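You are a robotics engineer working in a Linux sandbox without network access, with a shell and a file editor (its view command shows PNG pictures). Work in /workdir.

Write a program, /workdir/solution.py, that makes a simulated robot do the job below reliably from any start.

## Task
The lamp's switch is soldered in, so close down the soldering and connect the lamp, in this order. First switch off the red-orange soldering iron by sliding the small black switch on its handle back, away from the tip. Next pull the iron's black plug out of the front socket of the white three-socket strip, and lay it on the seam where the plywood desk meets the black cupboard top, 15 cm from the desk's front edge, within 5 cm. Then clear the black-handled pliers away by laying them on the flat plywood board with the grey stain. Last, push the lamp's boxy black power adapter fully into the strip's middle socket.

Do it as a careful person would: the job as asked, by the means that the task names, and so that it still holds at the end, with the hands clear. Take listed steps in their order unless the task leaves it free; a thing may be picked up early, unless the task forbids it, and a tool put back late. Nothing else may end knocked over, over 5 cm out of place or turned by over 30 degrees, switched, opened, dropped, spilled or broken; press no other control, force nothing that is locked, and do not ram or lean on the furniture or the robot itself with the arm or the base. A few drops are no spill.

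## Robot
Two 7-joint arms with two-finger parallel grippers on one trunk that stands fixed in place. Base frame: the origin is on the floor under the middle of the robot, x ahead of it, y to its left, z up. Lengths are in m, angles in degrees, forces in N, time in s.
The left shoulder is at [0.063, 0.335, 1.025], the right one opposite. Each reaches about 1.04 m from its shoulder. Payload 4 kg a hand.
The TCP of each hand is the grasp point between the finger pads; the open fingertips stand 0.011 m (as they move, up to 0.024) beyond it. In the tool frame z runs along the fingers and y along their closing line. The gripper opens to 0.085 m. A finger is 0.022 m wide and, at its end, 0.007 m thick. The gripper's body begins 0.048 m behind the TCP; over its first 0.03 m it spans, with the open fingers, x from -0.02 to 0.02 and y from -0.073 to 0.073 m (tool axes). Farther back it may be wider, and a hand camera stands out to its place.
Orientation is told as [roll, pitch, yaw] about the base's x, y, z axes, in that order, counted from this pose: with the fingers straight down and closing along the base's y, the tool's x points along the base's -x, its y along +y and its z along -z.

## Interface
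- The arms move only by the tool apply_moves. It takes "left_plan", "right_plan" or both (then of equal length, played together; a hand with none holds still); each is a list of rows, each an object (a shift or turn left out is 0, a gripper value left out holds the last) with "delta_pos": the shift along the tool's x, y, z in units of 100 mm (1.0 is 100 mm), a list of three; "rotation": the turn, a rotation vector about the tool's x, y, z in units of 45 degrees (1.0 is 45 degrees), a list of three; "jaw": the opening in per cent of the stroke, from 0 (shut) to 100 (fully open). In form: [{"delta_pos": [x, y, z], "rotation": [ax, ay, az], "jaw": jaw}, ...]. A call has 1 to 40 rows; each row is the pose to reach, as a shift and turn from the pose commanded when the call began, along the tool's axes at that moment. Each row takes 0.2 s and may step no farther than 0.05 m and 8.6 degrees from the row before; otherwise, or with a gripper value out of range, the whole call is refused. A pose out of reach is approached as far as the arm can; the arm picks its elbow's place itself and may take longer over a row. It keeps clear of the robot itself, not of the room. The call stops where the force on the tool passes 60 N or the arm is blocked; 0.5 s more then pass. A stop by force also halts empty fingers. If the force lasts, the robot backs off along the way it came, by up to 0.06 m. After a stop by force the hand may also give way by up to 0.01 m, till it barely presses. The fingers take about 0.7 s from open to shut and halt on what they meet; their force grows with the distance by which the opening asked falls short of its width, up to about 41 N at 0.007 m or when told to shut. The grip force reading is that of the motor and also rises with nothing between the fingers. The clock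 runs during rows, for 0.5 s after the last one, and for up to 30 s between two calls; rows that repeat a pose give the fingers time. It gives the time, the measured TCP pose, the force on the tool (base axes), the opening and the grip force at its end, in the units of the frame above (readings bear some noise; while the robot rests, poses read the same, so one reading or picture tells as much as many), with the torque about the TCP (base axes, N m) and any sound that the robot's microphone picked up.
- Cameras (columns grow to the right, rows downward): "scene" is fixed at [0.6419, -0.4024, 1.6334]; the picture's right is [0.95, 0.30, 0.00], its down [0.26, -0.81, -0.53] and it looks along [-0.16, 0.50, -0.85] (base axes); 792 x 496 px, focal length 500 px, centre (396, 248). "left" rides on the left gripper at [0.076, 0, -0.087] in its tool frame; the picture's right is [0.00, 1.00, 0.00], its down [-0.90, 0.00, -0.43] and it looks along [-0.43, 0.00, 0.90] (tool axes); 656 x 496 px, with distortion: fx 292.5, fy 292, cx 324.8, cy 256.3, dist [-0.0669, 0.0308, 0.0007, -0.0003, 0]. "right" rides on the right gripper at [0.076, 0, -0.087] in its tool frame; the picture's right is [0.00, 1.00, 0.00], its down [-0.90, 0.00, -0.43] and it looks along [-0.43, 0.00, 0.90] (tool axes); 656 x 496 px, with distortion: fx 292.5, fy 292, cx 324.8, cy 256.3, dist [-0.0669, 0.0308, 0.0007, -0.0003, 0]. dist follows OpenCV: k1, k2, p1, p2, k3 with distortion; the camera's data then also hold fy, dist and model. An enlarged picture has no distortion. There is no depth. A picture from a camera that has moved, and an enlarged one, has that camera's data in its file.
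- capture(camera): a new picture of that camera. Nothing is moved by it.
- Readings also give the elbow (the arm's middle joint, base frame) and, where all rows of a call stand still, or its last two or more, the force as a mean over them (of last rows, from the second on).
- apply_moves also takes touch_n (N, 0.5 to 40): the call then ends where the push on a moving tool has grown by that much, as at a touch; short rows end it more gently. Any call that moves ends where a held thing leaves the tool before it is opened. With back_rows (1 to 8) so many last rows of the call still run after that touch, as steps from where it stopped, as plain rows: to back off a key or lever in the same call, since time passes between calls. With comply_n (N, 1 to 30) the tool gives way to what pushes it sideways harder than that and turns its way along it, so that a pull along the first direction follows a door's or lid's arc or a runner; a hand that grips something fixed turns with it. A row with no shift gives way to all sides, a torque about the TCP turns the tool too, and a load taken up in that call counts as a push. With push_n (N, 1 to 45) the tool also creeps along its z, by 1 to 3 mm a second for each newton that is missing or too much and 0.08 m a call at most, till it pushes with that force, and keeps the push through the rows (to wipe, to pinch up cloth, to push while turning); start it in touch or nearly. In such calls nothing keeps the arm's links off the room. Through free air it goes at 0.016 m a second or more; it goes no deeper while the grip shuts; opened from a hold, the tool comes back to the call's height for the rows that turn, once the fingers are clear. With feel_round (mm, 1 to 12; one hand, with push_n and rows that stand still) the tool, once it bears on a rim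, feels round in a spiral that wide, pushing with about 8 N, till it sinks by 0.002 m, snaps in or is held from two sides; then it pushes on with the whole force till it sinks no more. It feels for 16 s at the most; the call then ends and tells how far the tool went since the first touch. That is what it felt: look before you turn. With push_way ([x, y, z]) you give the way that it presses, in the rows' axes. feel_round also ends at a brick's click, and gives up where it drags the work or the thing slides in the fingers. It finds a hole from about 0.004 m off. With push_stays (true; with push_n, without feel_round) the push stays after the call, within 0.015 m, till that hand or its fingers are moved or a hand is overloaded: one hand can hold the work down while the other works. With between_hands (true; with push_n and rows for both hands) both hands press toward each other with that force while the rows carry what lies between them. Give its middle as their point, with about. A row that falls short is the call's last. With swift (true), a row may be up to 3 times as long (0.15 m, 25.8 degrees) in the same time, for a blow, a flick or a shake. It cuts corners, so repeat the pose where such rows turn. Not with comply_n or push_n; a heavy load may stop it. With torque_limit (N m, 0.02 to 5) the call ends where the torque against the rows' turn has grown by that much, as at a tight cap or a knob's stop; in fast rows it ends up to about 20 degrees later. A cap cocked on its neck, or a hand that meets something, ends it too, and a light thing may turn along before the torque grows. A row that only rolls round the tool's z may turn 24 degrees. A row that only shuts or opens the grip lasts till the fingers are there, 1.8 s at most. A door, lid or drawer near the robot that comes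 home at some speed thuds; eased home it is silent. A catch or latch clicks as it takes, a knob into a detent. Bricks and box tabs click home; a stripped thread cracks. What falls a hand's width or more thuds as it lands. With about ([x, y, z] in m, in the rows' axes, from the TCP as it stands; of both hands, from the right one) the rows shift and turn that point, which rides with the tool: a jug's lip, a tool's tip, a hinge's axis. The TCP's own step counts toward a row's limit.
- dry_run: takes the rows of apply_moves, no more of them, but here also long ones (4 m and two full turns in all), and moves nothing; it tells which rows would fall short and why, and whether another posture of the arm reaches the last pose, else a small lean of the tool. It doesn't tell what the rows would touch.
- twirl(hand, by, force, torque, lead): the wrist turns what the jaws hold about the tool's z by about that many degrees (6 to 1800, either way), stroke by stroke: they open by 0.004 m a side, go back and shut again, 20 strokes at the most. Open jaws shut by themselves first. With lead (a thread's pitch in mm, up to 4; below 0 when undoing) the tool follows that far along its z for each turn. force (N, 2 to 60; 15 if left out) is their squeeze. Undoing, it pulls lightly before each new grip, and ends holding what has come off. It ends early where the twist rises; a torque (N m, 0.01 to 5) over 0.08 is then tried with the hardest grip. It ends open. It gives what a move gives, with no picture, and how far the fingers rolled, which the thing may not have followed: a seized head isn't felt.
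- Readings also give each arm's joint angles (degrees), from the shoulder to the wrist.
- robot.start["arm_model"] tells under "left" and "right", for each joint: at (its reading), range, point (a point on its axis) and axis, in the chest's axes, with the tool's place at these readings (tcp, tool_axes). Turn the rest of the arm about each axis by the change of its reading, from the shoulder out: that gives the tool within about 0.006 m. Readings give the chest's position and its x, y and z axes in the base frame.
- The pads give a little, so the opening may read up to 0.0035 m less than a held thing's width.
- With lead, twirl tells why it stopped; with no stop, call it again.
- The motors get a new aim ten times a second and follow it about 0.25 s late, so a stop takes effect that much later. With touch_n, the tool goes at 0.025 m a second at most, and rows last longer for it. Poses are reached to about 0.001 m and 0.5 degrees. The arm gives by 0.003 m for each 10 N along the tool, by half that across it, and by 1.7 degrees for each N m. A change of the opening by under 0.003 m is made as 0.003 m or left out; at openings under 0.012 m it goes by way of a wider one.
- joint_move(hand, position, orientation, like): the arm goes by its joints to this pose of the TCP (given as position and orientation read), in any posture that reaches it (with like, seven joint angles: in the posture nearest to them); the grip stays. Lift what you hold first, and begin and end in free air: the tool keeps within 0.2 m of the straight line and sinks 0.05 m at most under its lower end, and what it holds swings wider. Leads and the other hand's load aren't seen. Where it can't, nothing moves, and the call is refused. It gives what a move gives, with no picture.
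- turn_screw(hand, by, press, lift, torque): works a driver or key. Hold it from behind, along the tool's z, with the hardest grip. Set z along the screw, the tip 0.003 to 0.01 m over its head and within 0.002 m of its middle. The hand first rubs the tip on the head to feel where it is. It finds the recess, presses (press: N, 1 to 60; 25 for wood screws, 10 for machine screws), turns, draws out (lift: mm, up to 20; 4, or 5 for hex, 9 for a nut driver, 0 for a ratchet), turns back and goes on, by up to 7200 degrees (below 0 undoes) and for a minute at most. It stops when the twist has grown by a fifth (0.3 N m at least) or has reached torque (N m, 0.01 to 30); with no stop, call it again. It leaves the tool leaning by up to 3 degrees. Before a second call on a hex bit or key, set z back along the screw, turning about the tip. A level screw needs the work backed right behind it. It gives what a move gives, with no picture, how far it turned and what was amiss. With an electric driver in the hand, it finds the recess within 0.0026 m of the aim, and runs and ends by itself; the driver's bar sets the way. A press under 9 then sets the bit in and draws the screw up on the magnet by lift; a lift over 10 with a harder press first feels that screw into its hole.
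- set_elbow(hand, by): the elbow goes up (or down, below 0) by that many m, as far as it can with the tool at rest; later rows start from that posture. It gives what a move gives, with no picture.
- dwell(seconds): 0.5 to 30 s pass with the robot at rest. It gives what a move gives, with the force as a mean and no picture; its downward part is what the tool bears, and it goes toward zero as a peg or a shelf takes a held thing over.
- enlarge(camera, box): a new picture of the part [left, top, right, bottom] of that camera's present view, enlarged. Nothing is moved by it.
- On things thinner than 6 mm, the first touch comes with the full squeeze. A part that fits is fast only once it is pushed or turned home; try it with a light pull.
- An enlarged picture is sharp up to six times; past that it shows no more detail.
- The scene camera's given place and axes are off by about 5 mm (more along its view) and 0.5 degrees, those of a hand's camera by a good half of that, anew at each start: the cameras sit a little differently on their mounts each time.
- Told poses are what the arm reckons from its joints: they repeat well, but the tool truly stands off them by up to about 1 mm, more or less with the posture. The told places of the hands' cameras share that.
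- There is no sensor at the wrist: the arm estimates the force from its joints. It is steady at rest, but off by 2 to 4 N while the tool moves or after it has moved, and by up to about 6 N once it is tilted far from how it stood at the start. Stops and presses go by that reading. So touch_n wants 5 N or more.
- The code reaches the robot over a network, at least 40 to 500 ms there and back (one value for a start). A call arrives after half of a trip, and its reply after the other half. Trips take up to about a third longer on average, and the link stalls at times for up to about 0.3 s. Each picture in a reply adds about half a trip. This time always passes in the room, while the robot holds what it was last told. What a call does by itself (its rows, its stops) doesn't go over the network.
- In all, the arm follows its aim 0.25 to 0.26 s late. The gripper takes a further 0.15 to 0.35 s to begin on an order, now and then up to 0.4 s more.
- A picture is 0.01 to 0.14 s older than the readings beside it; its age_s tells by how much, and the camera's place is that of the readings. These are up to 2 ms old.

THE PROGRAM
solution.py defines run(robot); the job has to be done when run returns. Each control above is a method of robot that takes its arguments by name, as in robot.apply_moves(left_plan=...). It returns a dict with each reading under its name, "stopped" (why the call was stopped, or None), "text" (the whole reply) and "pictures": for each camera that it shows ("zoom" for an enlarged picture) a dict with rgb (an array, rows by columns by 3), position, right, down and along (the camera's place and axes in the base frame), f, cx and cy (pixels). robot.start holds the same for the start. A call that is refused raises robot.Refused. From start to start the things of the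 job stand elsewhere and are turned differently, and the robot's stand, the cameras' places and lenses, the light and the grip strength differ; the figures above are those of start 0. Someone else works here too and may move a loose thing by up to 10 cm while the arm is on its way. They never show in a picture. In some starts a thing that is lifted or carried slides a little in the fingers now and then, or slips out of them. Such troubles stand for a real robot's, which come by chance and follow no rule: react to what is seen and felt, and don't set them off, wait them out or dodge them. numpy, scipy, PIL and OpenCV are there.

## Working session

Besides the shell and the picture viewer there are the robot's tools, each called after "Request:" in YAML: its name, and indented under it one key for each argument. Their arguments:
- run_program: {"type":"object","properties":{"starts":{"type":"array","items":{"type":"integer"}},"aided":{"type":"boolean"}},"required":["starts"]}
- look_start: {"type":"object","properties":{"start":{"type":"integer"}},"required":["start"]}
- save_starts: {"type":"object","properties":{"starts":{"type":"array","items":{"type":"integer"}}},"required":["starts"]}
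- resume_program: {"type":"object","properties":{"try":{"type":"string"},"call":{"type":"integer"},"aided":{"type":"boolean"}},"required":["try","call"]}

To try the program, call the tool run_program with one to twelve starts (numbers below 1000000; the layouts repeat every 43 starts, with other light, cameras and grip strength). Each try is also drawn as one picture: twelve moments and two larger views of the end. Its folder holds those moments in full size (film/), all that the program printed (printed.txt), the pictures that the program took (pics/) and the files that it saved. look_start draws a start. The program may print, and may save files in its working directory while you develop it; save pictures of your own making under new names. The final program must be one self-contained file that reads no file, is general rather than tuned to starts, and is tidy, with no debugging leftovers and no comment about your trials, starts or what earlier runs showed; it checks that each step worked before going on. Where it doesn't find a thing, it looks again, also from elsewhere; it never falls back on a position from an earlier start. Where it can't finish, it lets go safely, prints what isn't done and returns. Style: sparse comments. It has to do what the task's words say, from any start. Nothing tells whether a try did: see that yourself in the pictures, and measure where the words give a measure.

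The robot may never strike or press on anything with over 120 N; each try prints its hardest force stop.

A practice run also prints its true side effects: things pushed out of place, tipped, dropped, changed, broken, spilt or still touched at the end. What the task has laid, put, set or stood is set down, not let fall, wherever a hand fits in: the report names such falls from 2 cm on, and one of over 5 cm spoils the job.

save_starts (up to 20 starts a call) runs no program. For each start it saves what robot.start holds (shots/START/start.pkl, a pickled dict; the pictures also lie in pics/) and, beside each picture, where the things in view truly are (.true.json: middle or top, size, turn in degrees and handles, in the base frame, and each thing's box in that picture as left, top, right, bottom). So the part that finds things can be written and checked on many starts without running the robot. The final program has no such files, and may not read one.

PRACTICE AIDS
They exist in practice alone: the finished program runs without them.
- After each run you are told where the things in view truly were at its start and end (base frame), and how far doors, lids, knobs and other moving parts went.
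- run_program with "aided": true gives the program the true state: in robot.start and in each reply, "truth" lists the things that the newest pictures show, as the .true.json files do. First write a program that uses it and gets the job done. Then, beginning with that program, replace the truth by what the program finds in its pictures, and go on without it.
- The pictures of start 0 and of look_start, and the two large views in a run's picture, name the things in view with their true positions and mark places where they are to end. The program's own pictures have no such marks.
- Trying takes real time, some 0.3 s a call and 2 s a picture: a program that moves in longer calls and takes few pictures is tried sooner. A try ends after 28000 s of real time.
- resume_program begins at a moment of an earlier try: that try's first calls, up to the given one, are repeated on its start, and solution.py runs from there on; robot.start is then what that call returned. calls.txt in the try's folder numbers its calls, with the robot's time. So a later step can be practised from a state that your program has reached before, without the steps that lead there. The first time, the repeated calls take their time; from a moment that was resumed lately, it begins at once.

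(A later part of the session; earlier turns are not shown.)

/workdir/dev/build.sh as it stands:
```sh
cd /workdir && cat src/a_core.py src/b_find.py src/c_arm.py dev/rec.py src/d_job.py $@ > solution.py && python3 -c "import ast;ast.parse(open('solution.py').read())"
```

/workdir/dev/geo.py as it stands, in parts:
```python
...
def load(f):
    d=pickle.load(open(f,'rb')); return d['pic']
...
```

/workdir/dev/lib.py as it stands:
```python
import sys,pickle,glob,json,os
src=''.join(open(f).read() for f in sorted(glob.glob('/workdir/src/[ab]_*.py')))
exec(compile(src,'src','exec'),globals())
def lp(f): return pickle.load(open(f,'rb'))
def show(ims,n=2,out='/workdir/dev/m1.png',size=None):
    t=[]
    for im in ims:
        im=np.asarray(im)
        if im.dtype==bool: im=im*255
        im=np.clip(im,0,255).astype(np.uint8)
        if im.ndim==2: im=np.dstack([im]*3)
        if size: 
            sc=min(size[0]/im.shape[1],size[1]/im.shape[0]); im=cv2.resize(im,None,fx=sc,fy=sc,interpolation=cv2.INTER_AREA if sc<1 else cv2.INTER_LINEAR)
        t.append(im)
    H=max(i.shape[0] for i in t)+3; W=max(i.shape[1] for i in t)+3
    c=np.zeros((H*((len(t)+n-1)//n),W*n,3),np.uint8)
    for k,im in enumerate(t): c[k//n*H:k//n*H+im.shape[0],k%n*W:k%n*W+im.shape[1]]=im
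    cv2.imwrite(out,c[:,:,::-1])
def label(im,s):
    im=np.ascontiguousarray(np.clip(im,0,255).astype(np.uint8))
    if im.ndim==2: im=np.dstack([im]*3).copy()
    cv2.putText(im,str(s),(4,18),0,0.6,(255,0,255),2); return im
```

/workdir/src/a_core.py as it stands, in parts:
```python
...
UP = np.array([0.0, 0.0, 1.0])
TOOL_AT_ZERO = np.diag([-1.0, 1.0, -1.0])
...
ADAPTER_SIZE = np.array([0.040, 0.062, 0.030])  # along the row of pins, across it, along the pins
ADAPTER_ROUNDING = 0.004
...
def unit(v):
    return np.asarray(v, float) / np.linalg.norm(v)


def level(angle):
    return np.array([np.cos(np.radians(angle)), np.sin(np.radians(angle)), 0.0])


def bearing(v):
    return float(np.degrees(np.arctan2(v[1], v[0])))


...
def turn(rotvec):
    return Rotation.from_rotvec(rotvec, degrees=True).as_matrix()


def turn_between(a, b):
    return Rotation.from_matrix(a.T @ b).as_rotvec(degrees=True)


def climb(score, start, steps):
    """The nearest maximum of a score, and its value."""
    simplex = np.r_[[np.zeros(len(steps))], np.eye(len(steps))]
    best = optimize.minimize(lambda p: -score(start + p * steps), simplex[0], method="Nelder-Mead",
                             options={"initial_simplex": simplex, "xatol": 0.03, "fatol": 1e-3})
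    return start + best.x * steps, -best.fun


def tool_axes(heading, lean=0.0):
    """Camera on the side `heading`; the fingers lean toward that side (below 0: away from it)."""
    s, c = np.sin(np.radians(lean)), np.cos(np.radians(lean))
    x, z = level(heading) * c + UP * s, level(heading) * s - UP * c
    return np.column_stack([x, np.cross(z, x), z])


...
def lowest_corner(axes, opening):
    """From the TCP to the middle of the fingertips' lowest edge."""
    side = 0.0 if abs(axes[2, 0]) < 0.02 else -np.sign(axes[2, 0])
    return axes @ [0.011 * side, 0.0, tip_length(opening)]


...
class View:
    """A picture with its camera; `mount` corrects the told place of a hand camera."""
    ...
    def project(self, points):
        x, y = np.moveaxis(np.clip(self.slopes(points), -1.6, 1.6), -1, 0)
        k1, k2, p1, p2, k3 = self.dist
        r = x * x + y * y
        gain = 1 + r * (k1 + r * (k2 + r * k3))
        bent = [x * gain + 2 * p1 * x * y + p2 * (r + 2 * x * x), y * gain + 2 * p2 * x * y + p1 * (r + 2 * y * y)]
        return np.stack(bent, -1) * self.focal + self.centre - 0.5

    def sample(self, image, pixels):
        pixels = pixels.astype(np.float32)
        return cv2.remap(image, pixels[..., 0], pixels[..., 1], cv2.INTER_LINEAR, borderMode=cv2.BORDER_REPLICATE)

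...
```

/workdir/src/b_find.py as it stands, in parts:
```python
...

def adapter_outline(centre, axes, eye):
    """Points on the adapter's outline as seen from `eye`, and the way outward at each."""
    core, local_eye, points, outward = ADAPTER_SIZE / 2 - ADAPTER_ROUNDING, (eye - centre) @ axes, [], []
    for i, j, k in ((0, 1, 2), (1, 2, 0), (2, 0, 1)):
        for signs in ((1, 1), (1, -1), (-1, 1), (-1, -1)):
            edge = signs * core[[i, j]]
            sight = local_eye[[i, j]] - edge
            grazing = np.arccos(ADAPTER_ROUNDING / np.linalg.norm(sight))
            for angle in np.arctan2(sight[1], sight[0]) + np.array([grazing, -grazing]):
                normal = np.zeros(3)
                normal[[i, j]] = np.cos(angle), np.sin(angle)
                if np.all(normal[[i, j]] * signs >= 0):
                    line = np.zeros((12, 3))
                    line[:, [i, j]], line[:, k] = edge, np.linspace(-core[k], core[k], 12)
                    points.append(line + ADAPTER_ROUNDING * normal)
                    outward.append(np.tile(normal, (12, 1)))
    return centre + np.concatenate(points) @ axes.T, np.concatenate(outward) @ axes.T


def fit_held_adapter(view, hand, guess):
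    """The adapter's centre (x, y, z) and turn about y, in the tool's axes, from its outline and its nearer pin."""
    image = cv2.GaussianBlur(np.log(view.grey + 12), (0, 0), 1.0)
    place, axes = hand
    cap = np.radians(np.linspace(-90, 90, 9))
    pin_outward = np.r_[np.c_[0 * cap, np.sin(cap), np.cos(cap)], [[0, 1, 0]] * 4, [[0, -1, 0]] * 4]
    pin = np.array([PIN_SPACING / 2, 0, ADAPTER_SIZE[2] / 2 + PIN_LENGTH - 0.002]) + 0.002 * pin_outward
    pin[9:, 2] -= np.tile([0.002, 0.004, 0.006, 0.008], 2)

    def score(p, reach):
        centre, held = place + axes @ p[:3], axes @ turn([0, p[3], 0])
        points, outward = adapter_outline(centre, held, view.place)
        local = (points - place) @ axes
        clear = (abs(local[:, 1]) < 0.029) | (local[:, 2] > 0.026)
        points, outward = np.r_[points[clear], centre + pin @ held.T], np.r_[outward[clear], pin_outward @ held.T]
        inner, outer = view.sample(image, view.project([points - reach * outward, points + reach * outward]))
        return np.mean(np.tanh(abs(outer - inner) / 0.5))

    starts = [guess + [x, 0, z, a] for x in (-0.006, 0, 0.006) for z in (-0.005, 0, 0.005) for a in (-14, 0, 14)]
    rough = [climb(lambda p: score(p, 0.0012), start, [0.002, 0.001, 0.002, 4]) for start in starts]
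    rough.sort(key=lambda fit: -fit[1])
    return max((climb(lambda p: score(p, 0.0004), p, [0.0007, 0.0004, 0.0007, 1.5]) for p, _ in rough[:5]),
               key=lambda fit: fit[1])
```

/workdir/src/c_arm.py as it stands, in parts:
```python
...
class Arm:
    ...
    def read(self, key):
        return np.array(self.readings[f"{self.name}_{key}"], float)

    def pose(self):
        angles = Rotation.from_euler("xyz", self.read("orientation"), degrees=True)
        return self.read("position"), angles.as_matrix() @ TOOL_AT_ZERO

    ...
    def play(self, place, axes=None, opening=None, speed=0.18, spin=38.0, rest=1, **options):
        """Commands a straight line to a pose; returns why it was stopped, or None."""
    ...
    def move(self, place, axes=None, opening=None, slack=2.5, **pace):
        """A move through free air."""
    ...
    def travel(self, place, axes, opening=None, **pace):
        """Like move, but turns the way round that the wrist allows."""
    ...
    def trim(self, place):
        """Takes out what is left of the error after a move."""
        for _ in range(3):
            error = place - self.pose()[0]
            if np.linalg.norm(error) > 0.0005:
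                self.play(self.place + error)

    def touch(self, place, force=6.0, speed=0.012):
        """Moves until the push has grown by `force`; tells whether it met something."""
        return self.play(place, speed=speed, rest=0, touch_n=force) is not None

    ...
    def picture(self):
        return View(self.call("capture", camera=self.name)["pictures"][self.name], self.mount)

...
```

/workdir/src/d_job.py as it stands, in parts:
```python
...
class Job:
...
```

```bash
cd /workdir && sed -n '118,156p' runs/019_start3/log.txt | sed "s/('on plug.*('adapter'/('adapter'/" | cut -c1-250; sed -n '136,150p' runs/019_start10/log.txt | cut -c1-200;  sed -n '136,150p' runs/019_start8/log.txt | cut -c1-200
```

```text
    apply_moves left [0.7745, 0.36, 0.8696] [-1.1, 58.3, 178.8] F [0.8, 0.5, -0.3] w 0.0624 j [-29, 56, -40, 105, -23, -36, 50] el [0.36, 0.5, 1.27] 
    PIC v026_plug_in_leftz [('adapter', [0.798, 0.36, 0.846], -1.0, 2)]
    apply_moves left [0.7754, 0.3598, 0.8371] [-1.0, 58.3, 178.9] F [1.2, 0.5, 0.6] w 0.0624 j [-29, 60, -40, 104, -20, -39, 48] el [0.37, 0.51, 1.24] 
    apply_moves left [0.7754, 0.3599, 0.8375] [-1.0, 58.3, 178.9] F [1.2, 0.5, 0.6] w 0.0624 j [-29, 60, -40, 104, -20, -39, 48] el [0.37, 0.51, 1.24] 
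    PIC v027_plug_in_leftz [('adapter', [0.799, 0.36, 0.814], -1.0, 2)]
    apply_moves left [0.7752, 0.36, 0.8276] [-1.0, 58.6, 178.9] F [0.7, 0.2, 2.9] w 0.0624 j [-29, 62, -40, 104, -18, -40, 47] el [0.38, 0.51, 1.23] stopped in row 13 (left hand): TOUCH; the commanded pose now lies on the row's line, as far along as 
    PIC v028_plug_in_leftz [('adapter', [0.799, 0.36, 0.804], -1.0, 2)]
touch depth 0.0004276098421128749
    apply_moves left [0.7701, 0.3597, 0.8147] [0.5, 60.9, -178.8] F [1.7, -0.7, -0.5] w 0.0624 j [-29, 64, -40, 106, -13, -46, 44] el [0.39, 0.52, 1.21] stopped in row 3 (left hand): it sank and bears again, or is held from two sides; the commanded p
    PIC v029_plug_in_leftz [('adapter', [0.795, 0.359, 0.792], 0.0, 3), ('ng iron', [0.52, 0.06, 0.766], -97.0, 1)]
feel depth 0.013327609842112897
    apply_moves left [0.7701, 0.3597, 0.8148] [0.4, 60.8, -178.9] F [1.5, -0.8, -0.7] w 0.0832 j [-29, 64, -39, 106, -14, -46, 44] el [0.39, 0.52, 1.21] 
    apply_moves left [0.7489, 0.3596, 0.8318] [0.5, 60.8, -178.8] F [1.2, 0.6, -0.1] w 0.0832 j [-30, 61, -40, 111, -14, -48, 43] el [0.37, 0.52, 1.23] 
    apply_moves left [0.7485, 0.3589, 0.9023] [0.5, 60.8, -178.9] F [1.5, 0.6, -1.5] w 0.0832 j [-31, 51, -42, 111, -22, -40, 45] el [0.34, 0.5, 1.29] 
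    apply_moves left [0.7347, 0.36, 0.9445] [-0.2, 7.8, 180.0] F [-0.9, -0.2, -1.0] w 0.0832 j [8, 52, 31, 49, -26, 77, 15] el [0.39, 0.29, 1.28] 
    PIC v030_plug_in_leftz [('adapter', [0.795, 0.36, 0.792], 0.0, 3)]
    apply_moves left [0.7965, 0.3601, 0.8772] [0.0, 24.6, -177.9] F [0.2, -0.5, 0.3] w 0.0 j [10, 52, 27, 66, -32, 44, 20] el [0.39, 0.28, 1.28] 
    apply_moves left [0.797, 0.361, 0.8426] [0.0, 25.0, -177.9] F [0.7, -0.4, 0.6] w 0.0 j [9, 54, 25, 68, -33, 39, 21] el [0.4, 0.28, 1.27] stopped in row 15 (left hand): TOUCH; the commanded pose now lies on the row's line, as far along as the tool
    apply_moves left [0.7969, 0.3606, 0.8425] [-0.1, 25.1, -177.9] F [0.3, 0.4, 2.6] w 0.0 j [9, 54, 25, 68, -33, 38, 21] el [0.4, 0.28, 1.27] 
    apply_moves left [0.7969, 0.3607, 0.8425] [0.0, 25.3, -177.9] F [-0.5, -0.4, 5.5] w 0.0 j [9, 54, 25, 68, -33, 38, 22] el [0.4, 0.28, 1.27] 
    apply_moves left [0.7972, 0.3607, 0.8424] [-0.1, 25.5, -177.9] F [-1.5, 0.2, 8.5] w 0.0 j [9, 54, 25, 69, -33, 38, 22] el [0.4, 0.28, 1.27] 
    apply_moves left [0.7971, 0.3607, 0.8424] [-0.1, 25.6, -177.9] F [-1.1, -0.1, 10.2] w 0.0 j [9, 54, 25, 69, -33, 38, 22] el [0.4, 0.28, 1.27] 
    apply_moves left [0.7971, 0.3607, 0.8424] [-0.1, 25.7, -178.0] F [-2.3, 0.0, 12.5] w 0.0 j [9, 54, 25, 69, -33, 37, 22] el [0.4, 0.28, 1.27] 
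    apply_moves left [0.7972, 0.3607, 0.8422] [0.0, 26.0, -178.0] F [-1.6, -0.2, 15.1] w 0.0 j [9, 54, 24, 69, -33, 37, 22] el [0.4, 0.28, 1.27] 
    apply_moves left [0.7973, 0.3607, 0.8422] [0.0, 26.0, -178.0] F [-2.7, -0.2, 17.5] w 0.0 j [9, 54, 24, 69, -33, 37, 22] el [0.4, 0.28, 1.27] 
    apply_moves left [0.7978, 0.3608, 0.8416] [0.0, 26.0, -178.0] F [-2.2, -0.4, 20.3] w 0.0 j [9, 54, 24, 69, -33, 37, 22] el [0.4, 0.28, 1.27] 
    apply_moves left [0.7979, 0.361, 0.8415] [0.0, 26.2, -178.0] F [-1.9, -0.6, 22.0] w 0.0 j [9, 54, 24, 69, -33, 36, 22] el [0.4, 0.28, 1.27] 
    apply_moves left [0.7981, 0.361, 0.8411] [0.0, 26.5, -178.0] F [-1.1, 0.0, 23.9] w 0.0 j [9, 54, 24, 70, -33, 36, 22] el [0.4, 0.28, 1.27] 
    apply_moves left [0.7982, 0.361, 0.8412] [0.0, 26.5, -178.0] F [-2.3, -0.2, 26.2] w 0.0 j [9, 54, 24, 70, -33, 36, 22] el [0.4, 0.28, 1.27] 
    apply_moves left [0.7995, 0.3609, 0.839] [0.0, 26.9, -177.9] F [1.3, 0.3, 26.1] w 0.0 j [9, 54, 24, 70, -34, 35, 23] el [0.4, 0.28, 1.27] 
    apply_moves left [0.7995, 0.3609, 0.839] [0.1, 26.9, -177.9] F [-0.5, -0.1, 28.6] w 0.0 j [9, 54, 24, 70, -34, 35, 23] el [0.4, 0.28, 1.27] 
    apply_moves left [0.7993, 0.3607, 0.8381] [0.1, 27.0, -177.9] F [-0.5, -0.8, 30.3] w 0.0 j [9, 54, 23, 70, -34, 34, 23] el [0.4, 0.28, 1.27] 
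    apply_moves left [0.7992, 0.3607, 0.8381] [0.1, 27.1, -177.9] F [-1.7, -0.5, 32.5] w 0.0 j [9, 54, 23, 70, -34, 34, 23] el [0.4, 0.28, 1.27] 
    apply_moves left [0.7992, 0.3607, 0.838] [0.1, 27.2, -177.9] F [-3.7, -0.5, 35.9] w 0.0 j [9, 54, 23, 70, -34, 34, 23] el [0.4, 0.28, 1.27] 
    apply_moves left [0.7999, 0.3611, 0.8382] [0.1, 27.4, -177.9] F [-1.5, -0.2, 2.9] w 0.0 j [8, 54, 23, 71, -33, 34, 23] el [0.4, 0.28, 1.27] stops so far: 1 ~ stopped in row 2 (left hand): the arm was blocked; the commanded pose is now the measure
gap 0.001193772427296902 False
    apply_moves left [0.7959, 0.3603, 0.8758] [0.1, 27.4, -177.9] F [0.0, 1.3, -1.4] w 0.0 j [9, 50, 24, 70, -32, 38, 21] el [0.38, 0.28, 1.29] stops so far: 1
    apply_moves left [0.7338, 0.361, 0.943] [0.2, 7.9, 179.9] F [-0.8, -1.0, -1.1] w 0.0853 j [2, 50, 12, 49, -11, 74, 8] el [0.38, 0.33, 1.3] stops so far: 1
    PIC v031_plug_in_leftz [('adapter', [0.796, 0.36, 0.788], 0.0, 5)]
    apply_moves left [0.7958, 0.261, 0.8412] [0.0, 25.7, 174.1] F [-1.6, -0.4, 11.3] w 0.0 j [-150, -68, -113, 67, -77, 60, 42] el [0.39, 0.12, 1.18] 
    apply_moves left [0.7968, 0.2606, 0.8411] [0.0, 25.9, 174.1] F [-1.7, 0.2, 12.9] w 0.0 j [-150, -68, -113, 67, -77, 60, 42] el [0.39, 0.13, 1.18] 
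    apply_moves left [0.7969, 0.2609, 0.8409] [0.0, 26.2, 174.1] F [-0.3, 0.0, 16.2] w 0.0 j [-150, -68, -113, 67, -78, 59, 42] el [0.39, 0.12, 1.18] 
    apply_moves left [0.7973, 0.2612, 0.8408] [0.0, 26.3, 174.1] F [-0.8, -0.1, 18.3] w 0.0 j [-150, -68, -113, 67, -78, 59, 42] el [0.39, 0.12, 1.18] 
    apply_moves left [0.7981, 0.2612, 0.8405] [0.0, 26.4, 174.1] F [-0.7, -0.3, 20.0] w 0.0 j [-150, -68, -113, 67, -78, 59, 42] el [0.39, 0.12, 1.18] 
    apply_moves left [0.7981, 0.2612, 0.8404] [0.0, 26.6, 174.1] F [0.2, -0.2, 22.1] w 0.0 j [-150, -68, -113, 67, -78, 59, 43] el [0.39, 0.12, 1.18] 
    apply_moves left [0.7986, 0.2608, 0.8372] [0.0, 26.6, 174.1] F [1.5, -1.4, 21.7] w 0.0 j [-150, -68, -113, 67, -78, 58, 43] el [0.39, 0.12, 1.18] 
    apply_moves left [0.7986, 0.2607, 0.8372] [0.0, 26.6, 174.1] F [-0.3, -1.1, 24.2] w 0.0 j [-150, -68, -113, 67, -78, 58, 43] el [0.39, 0.12, 1.18] 
    apply_moves left [0.7986, 0.2608, 0.8371] [0.0, 26.7, 174.1] F [-2.0, -1.2, 27.8] w 0.0 j [-150, -68, -113, 67, -78, 58, 43] el [0.39, 0.12, 1.18] 
    apply_moves left [0.7985, 0.2608, 0.8371] [0.0, 26.8, 174.1] F [-2.9, -1.2, 30.1] w 0.0 j [-150, -68, -113, 68, -78, 58, 43] el [0.39, 0.12, 1.18] 
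    apply_moves left [0.7985, 0.2608, 0.8371] [0.0, 26.9, 174.1] F [-4.7, -1.2, 33.8] w 0.0 j [-150, -68, -113, 68, -79, 58, 43] el [0.39, 0.12, 1.18] 
    apply_moves left [0.7983, 0.2608, 0.8371] [0.0, 27.2, 174.1] F [-2.6, -1.6, 34.8] w 0.0 j [-150, -68, -113, 68, -79, 58, 44] el [0.39, 0.12, 1.18] 
    apply_moves left [0.7982, 0.2608, 0.837] [0.0, 27.3, 174.1] F [-4.3, -1.6, 38.4] w 0.0 j [-150, -68, -113, 68, -79, 58, 44] el [0.39, 0.12, 1.18] 
    apply_moves left [0.7961, 0.261, 0.8358] [0.0, 27.1, 174.1] F [-8.2, -1.3, 40.3] w 0.0 j [-150, -68, -113, 68, -79, 58, 44] el [0.39, 0.12, 1.18] heard: snap
gap -0.001152880959829572 True
    apply_moves left [0.7457, 0.3609, 0.8416] [0.0, 25.0, -177.8] F [-5.1, -1.0, 7.7] w 0.0 j [14, 49, 30, 82, -43, 34, 32] el [0.37, 0.26, 1.3] 
    apply_moves left [0.7466, 0.361, 0.8414] [0.0, 25.4, -177.8] F [-3.9, -1.3, 10.4] w 0.0 j [14, 49, 30, 82, -43, 33, 32] el [0.37, 0.26, 1.3] 
    apply_moves left [0.7474, 0.361, 0.8413] [0.0, 25.4, -177.8] F [-4.8, -0.9, 12.9] w 0.0 j [14, 49, 30, 82, -43, 33, 32] el [0.37, 0.26, 1.3] 
    apply_moves left [0.7477, 0.361, 0.8412] [0.0, 25.6, -177.9] F [-4.4, -1.2, 14.9] w 0.0 j [14, 49, 30, 82, -43, 33, 32] el [0.37, 0.26, 1.3] 
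    apply_moves left [0.7482, 0.3608, 0.8408] [-0.1, 25.8, -177.9] F [-5.0, -0.9, 18.3] w 0.0 j [14, 49, 30, 82, -43, 33, 33] el [0.37, 0.26, 1.3] 
    apply_moves left [0.7483, 0.3608, 0.8407] [-0.1, 25.9, -177.9] F [-6.2, -1.0, 20.9] w 0.0 j [13, 49, 30, 82, -43, 32, 33] el [0.37, 0.26, 1.3] 
    apply_moves left [0.7486, 0.3611, 0.8393] [-0.1, 26.2, -177.9] F [-3.0, -1.4, 21.3] w 0.0 j [13, 49, 29, 82, -44, 32, 33] el [0.37, 0.26, 1.3] 
    apply_moves left [0.7491, 0.3609, 0.8379] [-0.1, 26.3, -177.9] F [-2.9, -1.1, 22.6] w 0.0 j [13, 49, 29, 82, -44, 32, 33] el [0.37, 0.26, 1.3] 
    apply_moves left [0.7491, 0.3609, 0.8379] [0.0, 26.2, -177.9] F [-6.2, -1.5, 26.7] w 0.0 j [13, 49, 29, 82, -44, 32, 33] el [0.37, 0.26, 1.3] 
    apply_moves left [0.749, 0.3609, 0.8378] [-0.1, 26.4, -177.9] F [-6.0, -1.3, 28.8] w 0.0 j [13, 49, 29, 83, -44, 31, 33] el [0.37, 0.26, 1.3] 
    apply_moves left [0.7489, 0.3609, 0.8378] [-0.1, 26.5, -177.9] F [-8.1, -1.6, 32.6] w 0.0 j [13, 49, 29, 83, -44, 31, 33] el [0.37, 0.26, 1.3] 
    apply_moves left [0.7488, 0.3609, 0.8378] [0.0, 26.7, -177.9] F [-7.4, -1.8, 34.2] w 0.0 j [13, 49, 28, 83, -44, 30, 34] el [0.37, 0.26, 1.3] 
    apply_moves left [0.7485, 0.3607, 0.8375] [-0.1, 26.9, -177.9] F [-7.8, -1.1, 37.3] w 0.0 j [13, 49, 28, 83, -44, 30, 34] el [0.37, 0.26, 1.3] 
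    apply_moves left [0.7471, 0.3608, 0.8367] [0.0, 26.8, -177.8] F [-11.4, -1.6, 39.8] w 0.0 j [13, 49, 28, 84, -44, 30, 34] el [0.37, 0.26, 1.3] heard: snap
gap -0.00025245644805826917 True
```

```bash
cd /workdir && python3 - <<'E'
exec(open('/workdir/dev/lib.py').read())
fs=[f for d in (3,8) for f in sorted(glob.glob('runs/019_start%d/v02[5-9]*'%d))+sorted(glob.glob('runs/019_start%d/v030*'%d))]
show([label(lp(f)['pic']['rgb'],f[9:20]) for f in fs],4,size=(400,302))
E
```

```text
(no output)
```

View /workdir/dev/m1.png

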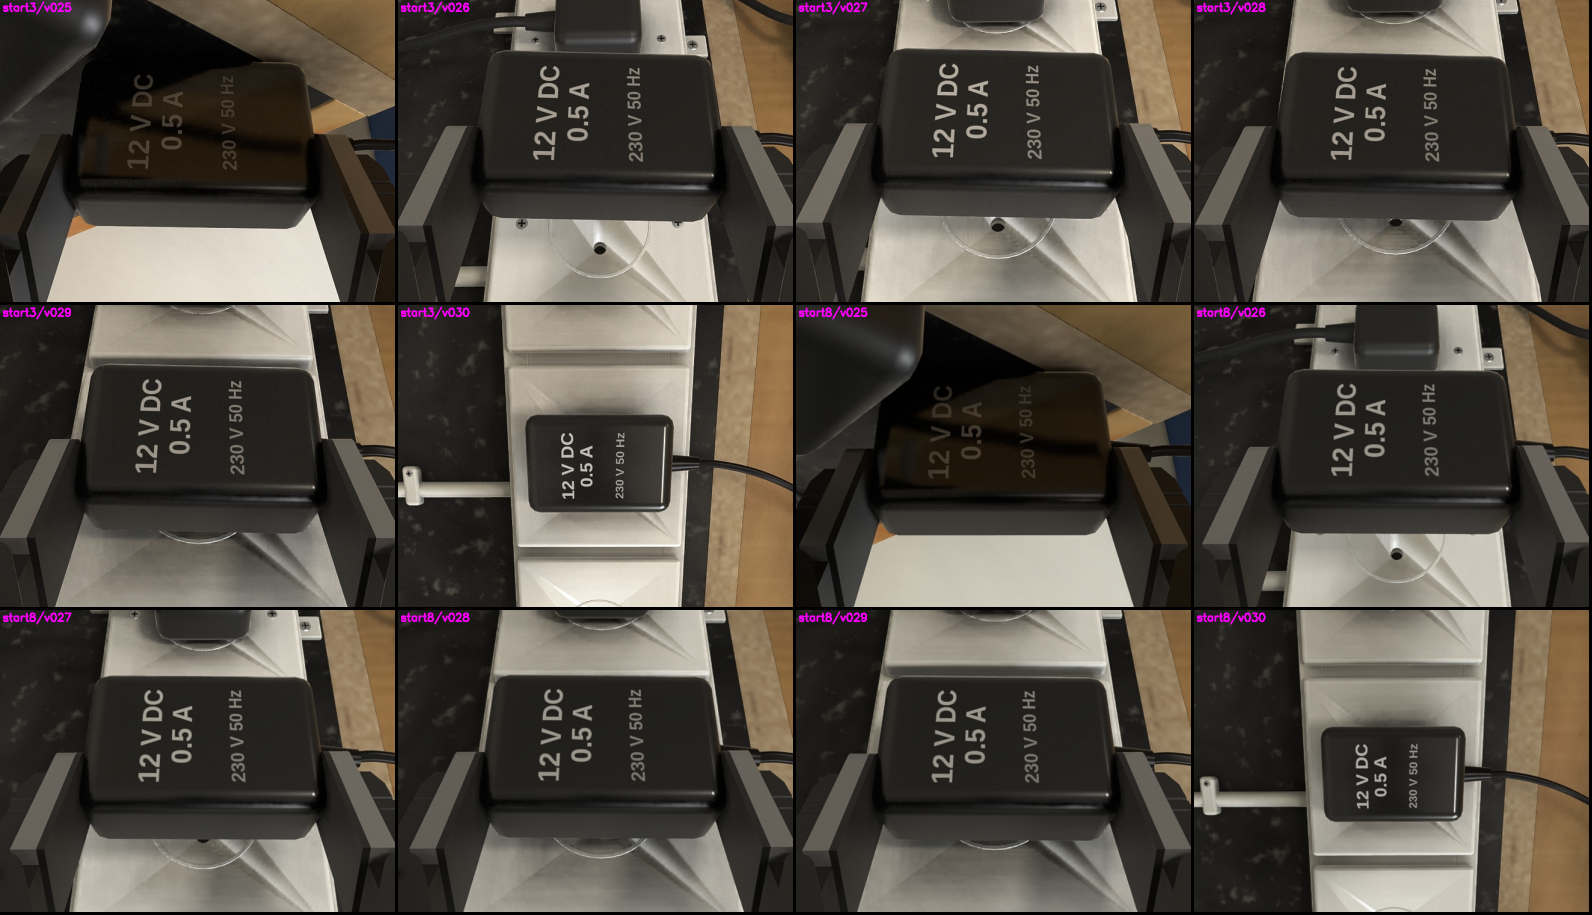

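```bash
cd /workdir && grep -v "^==\|^MISSED\|^gap\|^touch\|^feel" runs/019_start3/log.txt | grep -n "v030" | cut -c1-80; cat > dev/resume.py <<'E'

def resumed(robot, start, socket):
    S = pickle.load(open(f'/workdir/shots/{start}/start.pkl', 'rb'))
    robot.start.setdefault('arm_model', S['arm_model'])
    robot.start['pictures'] = S['pictures']
    job = Job(robot)
    job.desk = 0.75
    job.socket = SimpleNamespace(place=np.array(socket), along=level(0))
    return job
E
cat > dev/press.py <<'E'

def run(robot):
    job = resumed(robot, 3, [0.795, 0.36, 0.78])
    arm = job.left
    axes = tool_axes(bearing(job.socket.place - arm.shoulder), 25)
    top = job.socket.place + UP * ADAPTER_SIZE[2]
    home = top - lowest_corner(axes, 0.0)
    arm.travel(home + 0.04 * UP, axes, 0.0)
    arm.move(home + 0.018 * UP); arm.trim(home + 0.018 * UP)
    arm.touch(arm.place - 0.022 * UP, 6, 0.015)
    for _ in range(18):
        place, axes = arm.pose()
        tip = place + lowest_corner(axes, 0.0)
        print(((tip - top) * 1000).round(1), arm.read('force'))
        if arm.snapped or arm.play(arm.place - 0.003 * UP + (top - tip) * [1, 1, 0]): break
    arm.move(home + 0.04 * UP)
    arm.picture()
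E
sh dev/build.sh dev/resume.py dev/press.py
```

```text
125:    PIC v030_plug_in_leftz [('on plug', [0.646, 0.287, 0.771], 177.0, 3), ('
```

Request:
resume_program:
  try: "019_start3"
  call: 125
  aided: true

```text
start 3: the program ran to its end; ended at 227 s after 16 calls; force stops 0; side effects: none; picture: runs/022_start3/film.png
truly, at the start (base frame, m): soldering iron switch middle [0.518, 0.046, 0.784], slid to 0.007 (shut 0.0, open 0.007); soldering iron plug middle [0.705, 0.36, 0.783], turned 180.0 degrees; flat-nose pliers middle [0.623, -0.199, 0.756], turned -90.0 degrees; plywood offcut middle [0.78, 0.12, 0.759], turned -90.0 degrees; lamp power adapter middle [0.566, 0.325, 0.77], turned -58.0 degrees; socket middle [0.795, 0.36, 0.776], turned 180.0 degrees; soldering iron cord middle [0.626, 0.486, 0.757]; wired switch rocker middle [0.492, -0.129, 0.765], turned to -8.0 degrees (shut -8.0, open 8.0); wired rocker switch middle [0.498, -0.122, 0.759], turned -36.0 degrees; soldering iron middle [0.52, 0.061, 0.766], turned -96.0 degrees; supply return wire middle [0.481, -0.107, 0.737]; lamp return wire middle [0.533, -0.089, 0.754]; switch wire middle [0.535, -0.094, 0.755]; threaded heat-shrink sleeve middle [0.479, -0.125, 0.732], turned 165.0 degrees; threaded heat-shrink sleeve middle [0.559, -0.09, 0.757], turned -147.0 degrees; threaded heat-shrink sleeve middle [0.555, -0.086, 0.753], turned -164.0 degrees
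truly, at the end (base frame, m): soldering iron switch middle [0.519, 0.053, 0.784], slid to -0.0 (shut 0.0, open 0.007); soldering iron plug middle [0.646, 0.287, 0.771], turned 177.0 degrees; flat-nose pliers middle [0.756, 0.123, 0.774], turned -10.0 degrees; plywood offcut middle [0.78, 0.12, 0.759], turned -90.0 degrees; lamp power adapter middle [0.795, 0.36, 0.787], turned 0.0 degrees; socket middle [0.795, 0.36, 0.776], turned 180.0 degrees; heat gun plug middle [0.885, 0.36, 0.783], turned 180.0 degrees; soldering iron cord middle [0.619, 0.455, 0.756]; heat gun cord middle [0.929, 0.509, 0.757]; heat gun middle [0.9, 0.132, 0.772], turned -90.0 degrees; heat gun switch middle [0.9, 0.135, 0.797], slid to 0.0 (shut 0.0, open 0.009); pliers handle middle [0.815, 0.108, 0.773], turned to 40.7 degrees (shut 0.0, open 44.0); supply lead middle [0.572, 0.132, 0.739]; solder wire middle [0.61, 0.066, 0.751]; wooden stick middle [0.56, -0.39, 0.752], turned -76.0 degrees; wired switch rocker middle [0.493, -0.129, 0.766], turned to -8.0 degrees (shut -8.0, open 8.0)
truly, parts that move: soldering iron switch slides from 0 (shut) to 7 (open) mm: 7 at the start, -0 to 7 on the way, -0 at the end; wired switch rocker turns from -8 (shut) to 8 (open) degrees: -8 at the start, -8 to -8 on the way, -8 at the end; pliers handle turns from 0 (shut) to 44 (open) degrees: 41 at the start, 40.7 to 41.5 on the way, 40.7 at the end; heat gun switch slides from 0 (shut) to 9 (open) mm: 0 at the start, 0 to 0 on the way, 0 at the end; spare switch rocker turns from -8 (shut) to 8 (open) degrees: -8 at the start, -8 to -8 on the way, -8 at the end; pine drawer slides from 0 (shut) to 360 (open) mm: 0 at the start, 0 to 0 on the way, 0 at the end
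[ 0.7 -0.3  6.2] [ 0.7 -0.1  1.2]
[ 0.7 -0.3  6.2] [1.2 0.6 3.2]
[ 0.7 -0.3  6.2] [ 1.3 -0.1  6.1]
[ 0.8 -0.1  6.1] [-0.1 -0.2  9.5]
[ 0.8 -0.2  6.1] [ 0.2  0.4 12. ]
[ 1.2 -0.2  5.9] [ 0.3  0.4 14.6]
[1.6 0.  5.7] [ 0.4  0.1 17.3]
[0.5 0.2 5.4] [ 0.9 -0.3 19.3]
[0.9 0.  5.2] [ 0.1  0.1 22.3]
[1.1 0.1 5. ] [ 0.2 -0.1 25. ]
[-0.4 -0.1  1. ] [ 1.9  0.4 23.6]
```

```bash
cd /workdir && python3 - <<'E'
p='src/b_find.py'; s=open(p).read()
a=s.index('def fit_held_adapter')
s=s[:a]+'''def fit_held_adapter(view, hand, centre, axes):
    """The pose of the adapter in the fingers, near the one given, from its dark outline against the white strip."""
    image = cv2.GaussianBlur(np.log(view.grey + 12), (0, 0), 1.0)

    def pose(p):
        return centre + hand[1] @ p[:3], axes @ turn([0, p[3], p[4]])

    def score(p, reach):
        points, outward = adapter_outline(*pose(p), view.place)
        local = (points - hand[0]) @ hand[1]
        clear = (abs(local[:, 1]) < 0.029) | (abs(local[:, 0]) > 0.012) | (local[:, 2] > 0.02)
        inner, outer = view.sample(image, view.project([points - reach * outward, points + reach * outward]))
        return np.mean(clear * np.tanh((outer - inner) / 0.8))

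    starts = [np.array([x, 0, z, a, 0]) for x in (-0.005, 0, 0.005) for z in (0, 0.006) for a in (-10, 0, 10)]
    rough = sorted((climb(lambda p: score(p, 0.0015), p, [0.002, 0.001, 0.002, 4, 1]) for p in starts), key=lambda fit: -fit[1])
    best, value = max((climb(lambda p: score(p, 0.0004), p, [0.0007, 0.0004, 0.0007, 1.5, 0.5]) for p, _ in rough[:4]),
                      key=lambda fit: fit[1])
    return pose(best) + (value,)
'''
open(p,'w').write(s)
E
cat > dev/t2.py <<'E'
exec(open('/workdir/dev/lib.py').read())
import time
def hand(st,n='left'): return np.array(st[n+'_position']), Rotation.from_euler('xyz',st[n+'_orientation'],degrees=True).as_matrix()@TOOL_AT_ZERO
ims=[]
for f in sys.argv[1:]:
    d=lp(f); v=View(d['pic'],d['mount']); h=hand(d['state']); t=time.time()
    c0,a0=h[0]+h[1]@[0,0,0.025],h[1]@turn([0,-58,0])
    c,ax,val=fit_held_adapter(v,h,c0,a0)
    T=[o for o in d['state'].get('truth',[]) if 'adapter' in o['name']]
    print(f[5:22],np.round((c-h[0])@h[1]*1000,1),turn_between(a0,ax).round(1),'val %.2f'%val,'t %.1f'%(time.time()-t),'world',(c+0.009*ax[:,2]).round(4),'tilt %.1f'%np.degrees(np.arccos(-ax[2,2])),[(o['centre'],o['tilt']) for o in T])
    im=v.rgb.copy(); pts,_=adapter_outline(c,ax,v.place)
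    for q in v.project(pts): cv2.circle(im,(int(q[0]*16),int(q[1]*16)),30,(0,255,0),-1,cv2.LINE_AA,4)
    ims.append(label(im,f[9:21]))
show(ims,2 if len(ims)<5 else 4,size=(656,496) if len(ims)<5 else (400,300))
E
python3 dev/t2.py runs/019_start{3,8,10}/v02[6-9]*
```

```text
019_start3/v026_p [ 2.  -1.9 24.8] [ 0.  13.7  1.1] val 0.38 t 2.0 world [0.7988 0.362  0.8496] tilt 14.0 [([0.798, 0.36, 0.846], 2)]
019_start3/v027_p [ 0.5 -0.5 26.9] [ 0.  10.5  1. ] val 0.33 t 2.0 world [0.8002 0.3605 0.815 ] tilt 10.8 [([0.799, 0.36, 0.814], 2)]
019_start3/v028_p [ 0.1 -1.2 29.1] [-0.   6.9  2.6] val 0.31 t 1.8 world [0.8012 0.3612 0.8037] tilt 7.5 [([0.799, 0.36, 0.804], 2)]
019_start3/v029_p [-0.9 -0.1 30.5] [-0.   8.   1.7] val 0.37 t 2.1 world [0.798  0.3601 0.7902] tilt 10.9 [([0.795, 0.359, 0.792], 3)]
019_start8/v026_p [-6.3  2.2 32.1] [-0.  15.5 -0.2] val 0.43 t 2.0 world [0.748  0.3578 0.8368] tilt 15.3 [([0.745, 0.36, 0.846], 1)]
019_start8/v027_p [ 2.1  0.1 25.4] [-0.   9.2 -0.1] val 0.32 t 1.8 world [0.7457 0.3598 0.8147] tilt 8.9 [([0.746, 0.36, 0.814], 1)]
019_start8/v028_p [ 0.3 -0.5 27.7] [0.  4.5 1.3] val 0.42 t 2.2 world [0.7463 0.3598 0.7972] tilt 4.6 [([0.746, 0.359, 0.799], 1)]
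019_start8/v029_p [ 3.1 -0.3 32. ] [ 0.  17.7  0.4] val 0.41 t 3.0 world [0.752  0.3598 0.791 ] tilt 19.8 [([0.744, 0.359, 0.792], 2)]
019_start10/v026_ [-8.9  1.3 32.4] [-0.  13.6  0.8] val 0.40 t 2.3 world [0.7976 0.2577 0.8337] tilt 13.6 [([0.795, 0.259, 0.844], 1)]
019_start10/v027_ [-0.   0.8 24.8] [0.  6.7 1. ] val 0.39 t 2.5 world [0.7946 0.2581 0.8141] tilt 7.0 [([0.795, 0.259, 0.813], 1)]
019_start10/v028_ [-1.1  0.  26.3] [0.  9.4 1.3] val 0.28 t 2.4 world [0.7967 0.2596 0.7976] tilt 10.1 [([0.796, 0.26, 0.798], 1)]
019_start10/v029_ [-2.3 -0.4 28.1] [0.  4.1 0.8] val 0.37 t 2.1 world [0.7954 0.2601 0.7891] tilt 6.6 [([0.794, 0.26, 0.792], 2)]
```

View /workdir/dev/m1.png

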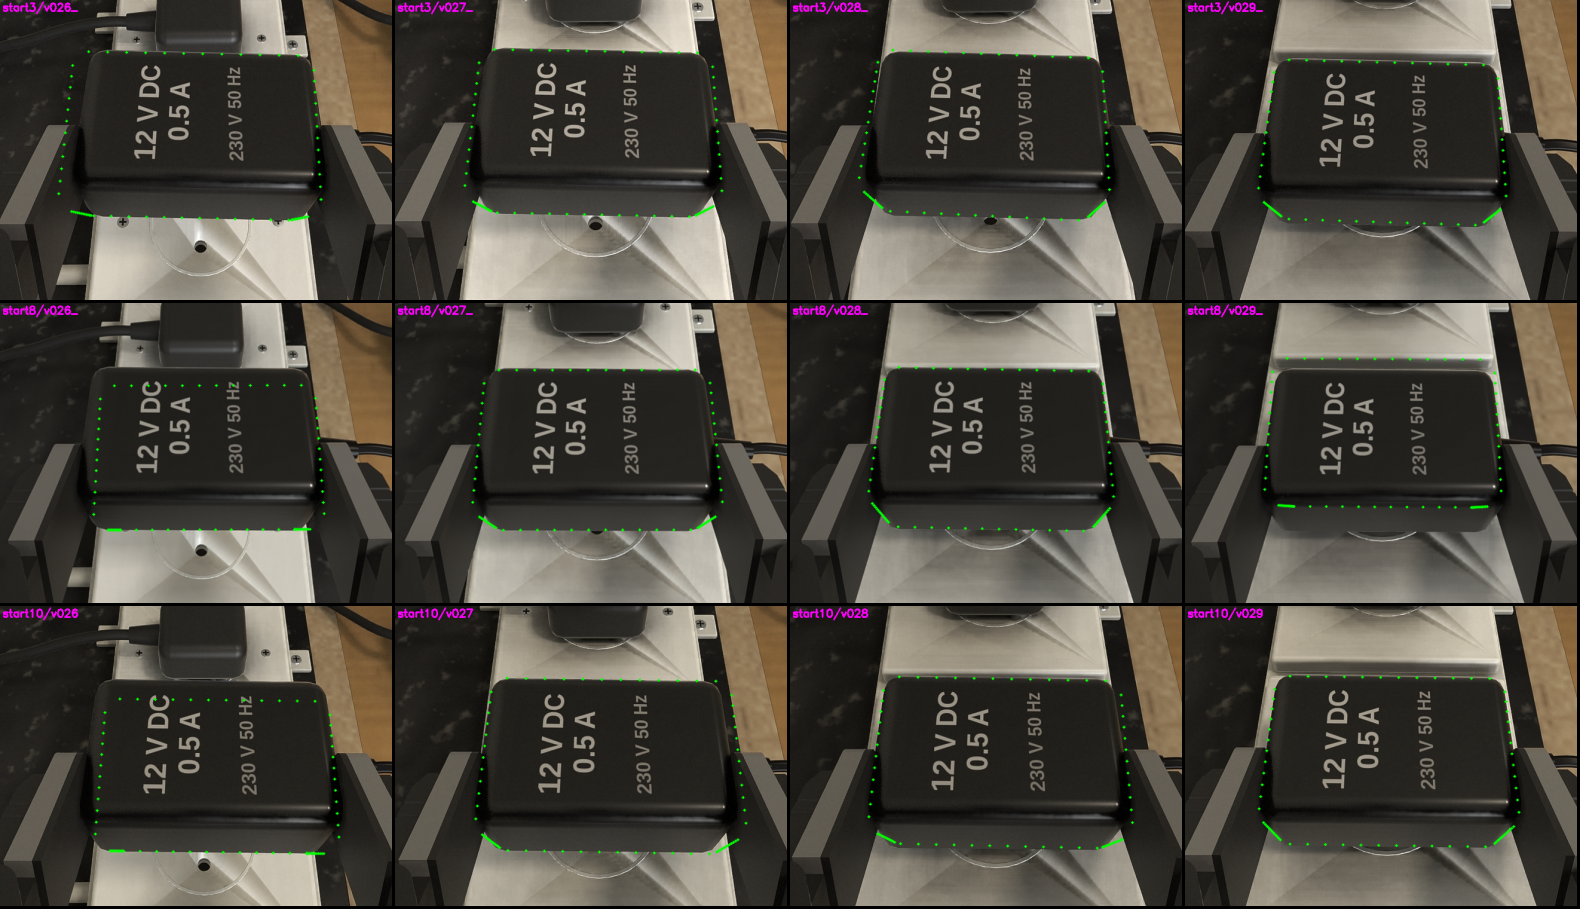

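```bash
cd /workdir && python3 - <<'E'
p='src/b_find.py'; s=open(p).read()
a=s.index('def adapter_outline')
s=s[:a]+'''def held_adapter_centre(view, centre, axes):
    """Where the held adapter is, near `centre`, from its two long edges against the white strip."""
    image = cv2.GaussianBlur(np.log(view.grey + 12), (0, 0), 1.5)
    sight = unit((centre - view.place) @ axes * [1, 0, 1])
    across = np.array([sight[2], 0, -sight[0]])
    corner = np.sign(across) * (ADAPTER_SIZE / 2 - ADAPTER_ROUNDING) + ADAPTER_ROUNDING * across
    line = np.outer(np.linspace(-0.02, 0.02, 15), [0, 1, 0])
    inner, outer = (np.r_[line + corner + gap * across, line - corner - gap * across] for gap in (-0.0005, 0.0005))
    steps = np.arange(-0.014, 0.0141, 0.0004)
    shifts = np.array([[x, 0, z] for x in steps for z in steps])
    dark, light = (view.sample(image, view.project(centre + (shifts[:, None] + edge) @ axes.T)) for edge in (inner, outer))
    scores = np.tanh(light - dark).reshape(-1, 2, len(line)).mean(2).min(1)
    return centre + axes @ shifts[scores.argmax()] if scores.max() > 0.3 else None
'''
open(p,'w').write(s)
E
cat > dev/t2.py <<'E'
exec(open('/workdir/dev/lib.py').read())
import time
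def hand(st,n='left'): return np.array(st[n+'_position']), Rotation.from_euler('xyz',st[n+'_orientation'],degrees=True).as_matrix()@TOOL_AT_ZERO
for f in sys.argv[1:]:
    d=lp(f); v=View(d['pic'],d['mount']); h=hand(d['state']); t=time.time()
    c0,ax=h[0]+h[1]@[0,0,0.025],h[1]@turn([0,-58,0])
    c=held_adapter_centre(v,c0,ax)
    T=[o for o in d['state'].get('truth',[]) if 'adapter' in o['name']]
    if c is None: print(f[5:22],None); continue
    print(f[5:22],np.round((c-h[0])@h[1]*1000,1),'t %.1f'%(time.time()-t),'world',(c+0.009*ax[:,2]).round(4),[(o['centre'],o['tilt']) for o in T])
E
python3 dev/t2.py runs/019_start{3,8,10}/v02[6-9]*
```

```text
019_start3/v026_p [-1.4 -0.  31.1] t 0.0 world [0.8002 0.3601 0.8431] [([0.798, 0.36, 0.846], 2)]
019_start3/v027_p [-2.1 -0.  31.5] t 0.0 world [0.8011 0.36   0.8102] [([0.799, 0.36, 0.814], 2)]
019_start3/v028_p None
019_start3/v029_p None
019_start8/v026_p [ 0.3 -0.  27.7] t 0.0 world [0.7453 0.36   0.8444] [([0.745, 0.36, 0.846], 1)]
019_start8/v027_p [ 1.  -0.  28.1] t 0.1 world [0.746  0.3599 0.8122] [([0.746, 0.36, 0.814], 1)]
019_start8/v028_p None
019_start8/v029_p None
019_start10/v026_ [-1.4  0.  27.3] t 0.0 world [0.7951 0.2591 0.8425] [([0.795, 0.259, 0.844], 1)]
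019_start10/v027_ [-1.5 -0.  27.8] t 0.0 world [0.7954 0.2589 0.8111] [([0.795, 0.259, 0.813], 1)]
019_start10/v028_ None
019_start10/v029_ [-4.1 -0.  44.1] t 0.0 world [0.8077 0.2597 0.7796] [([0.794, 0.26, 0.792], 2)]
```

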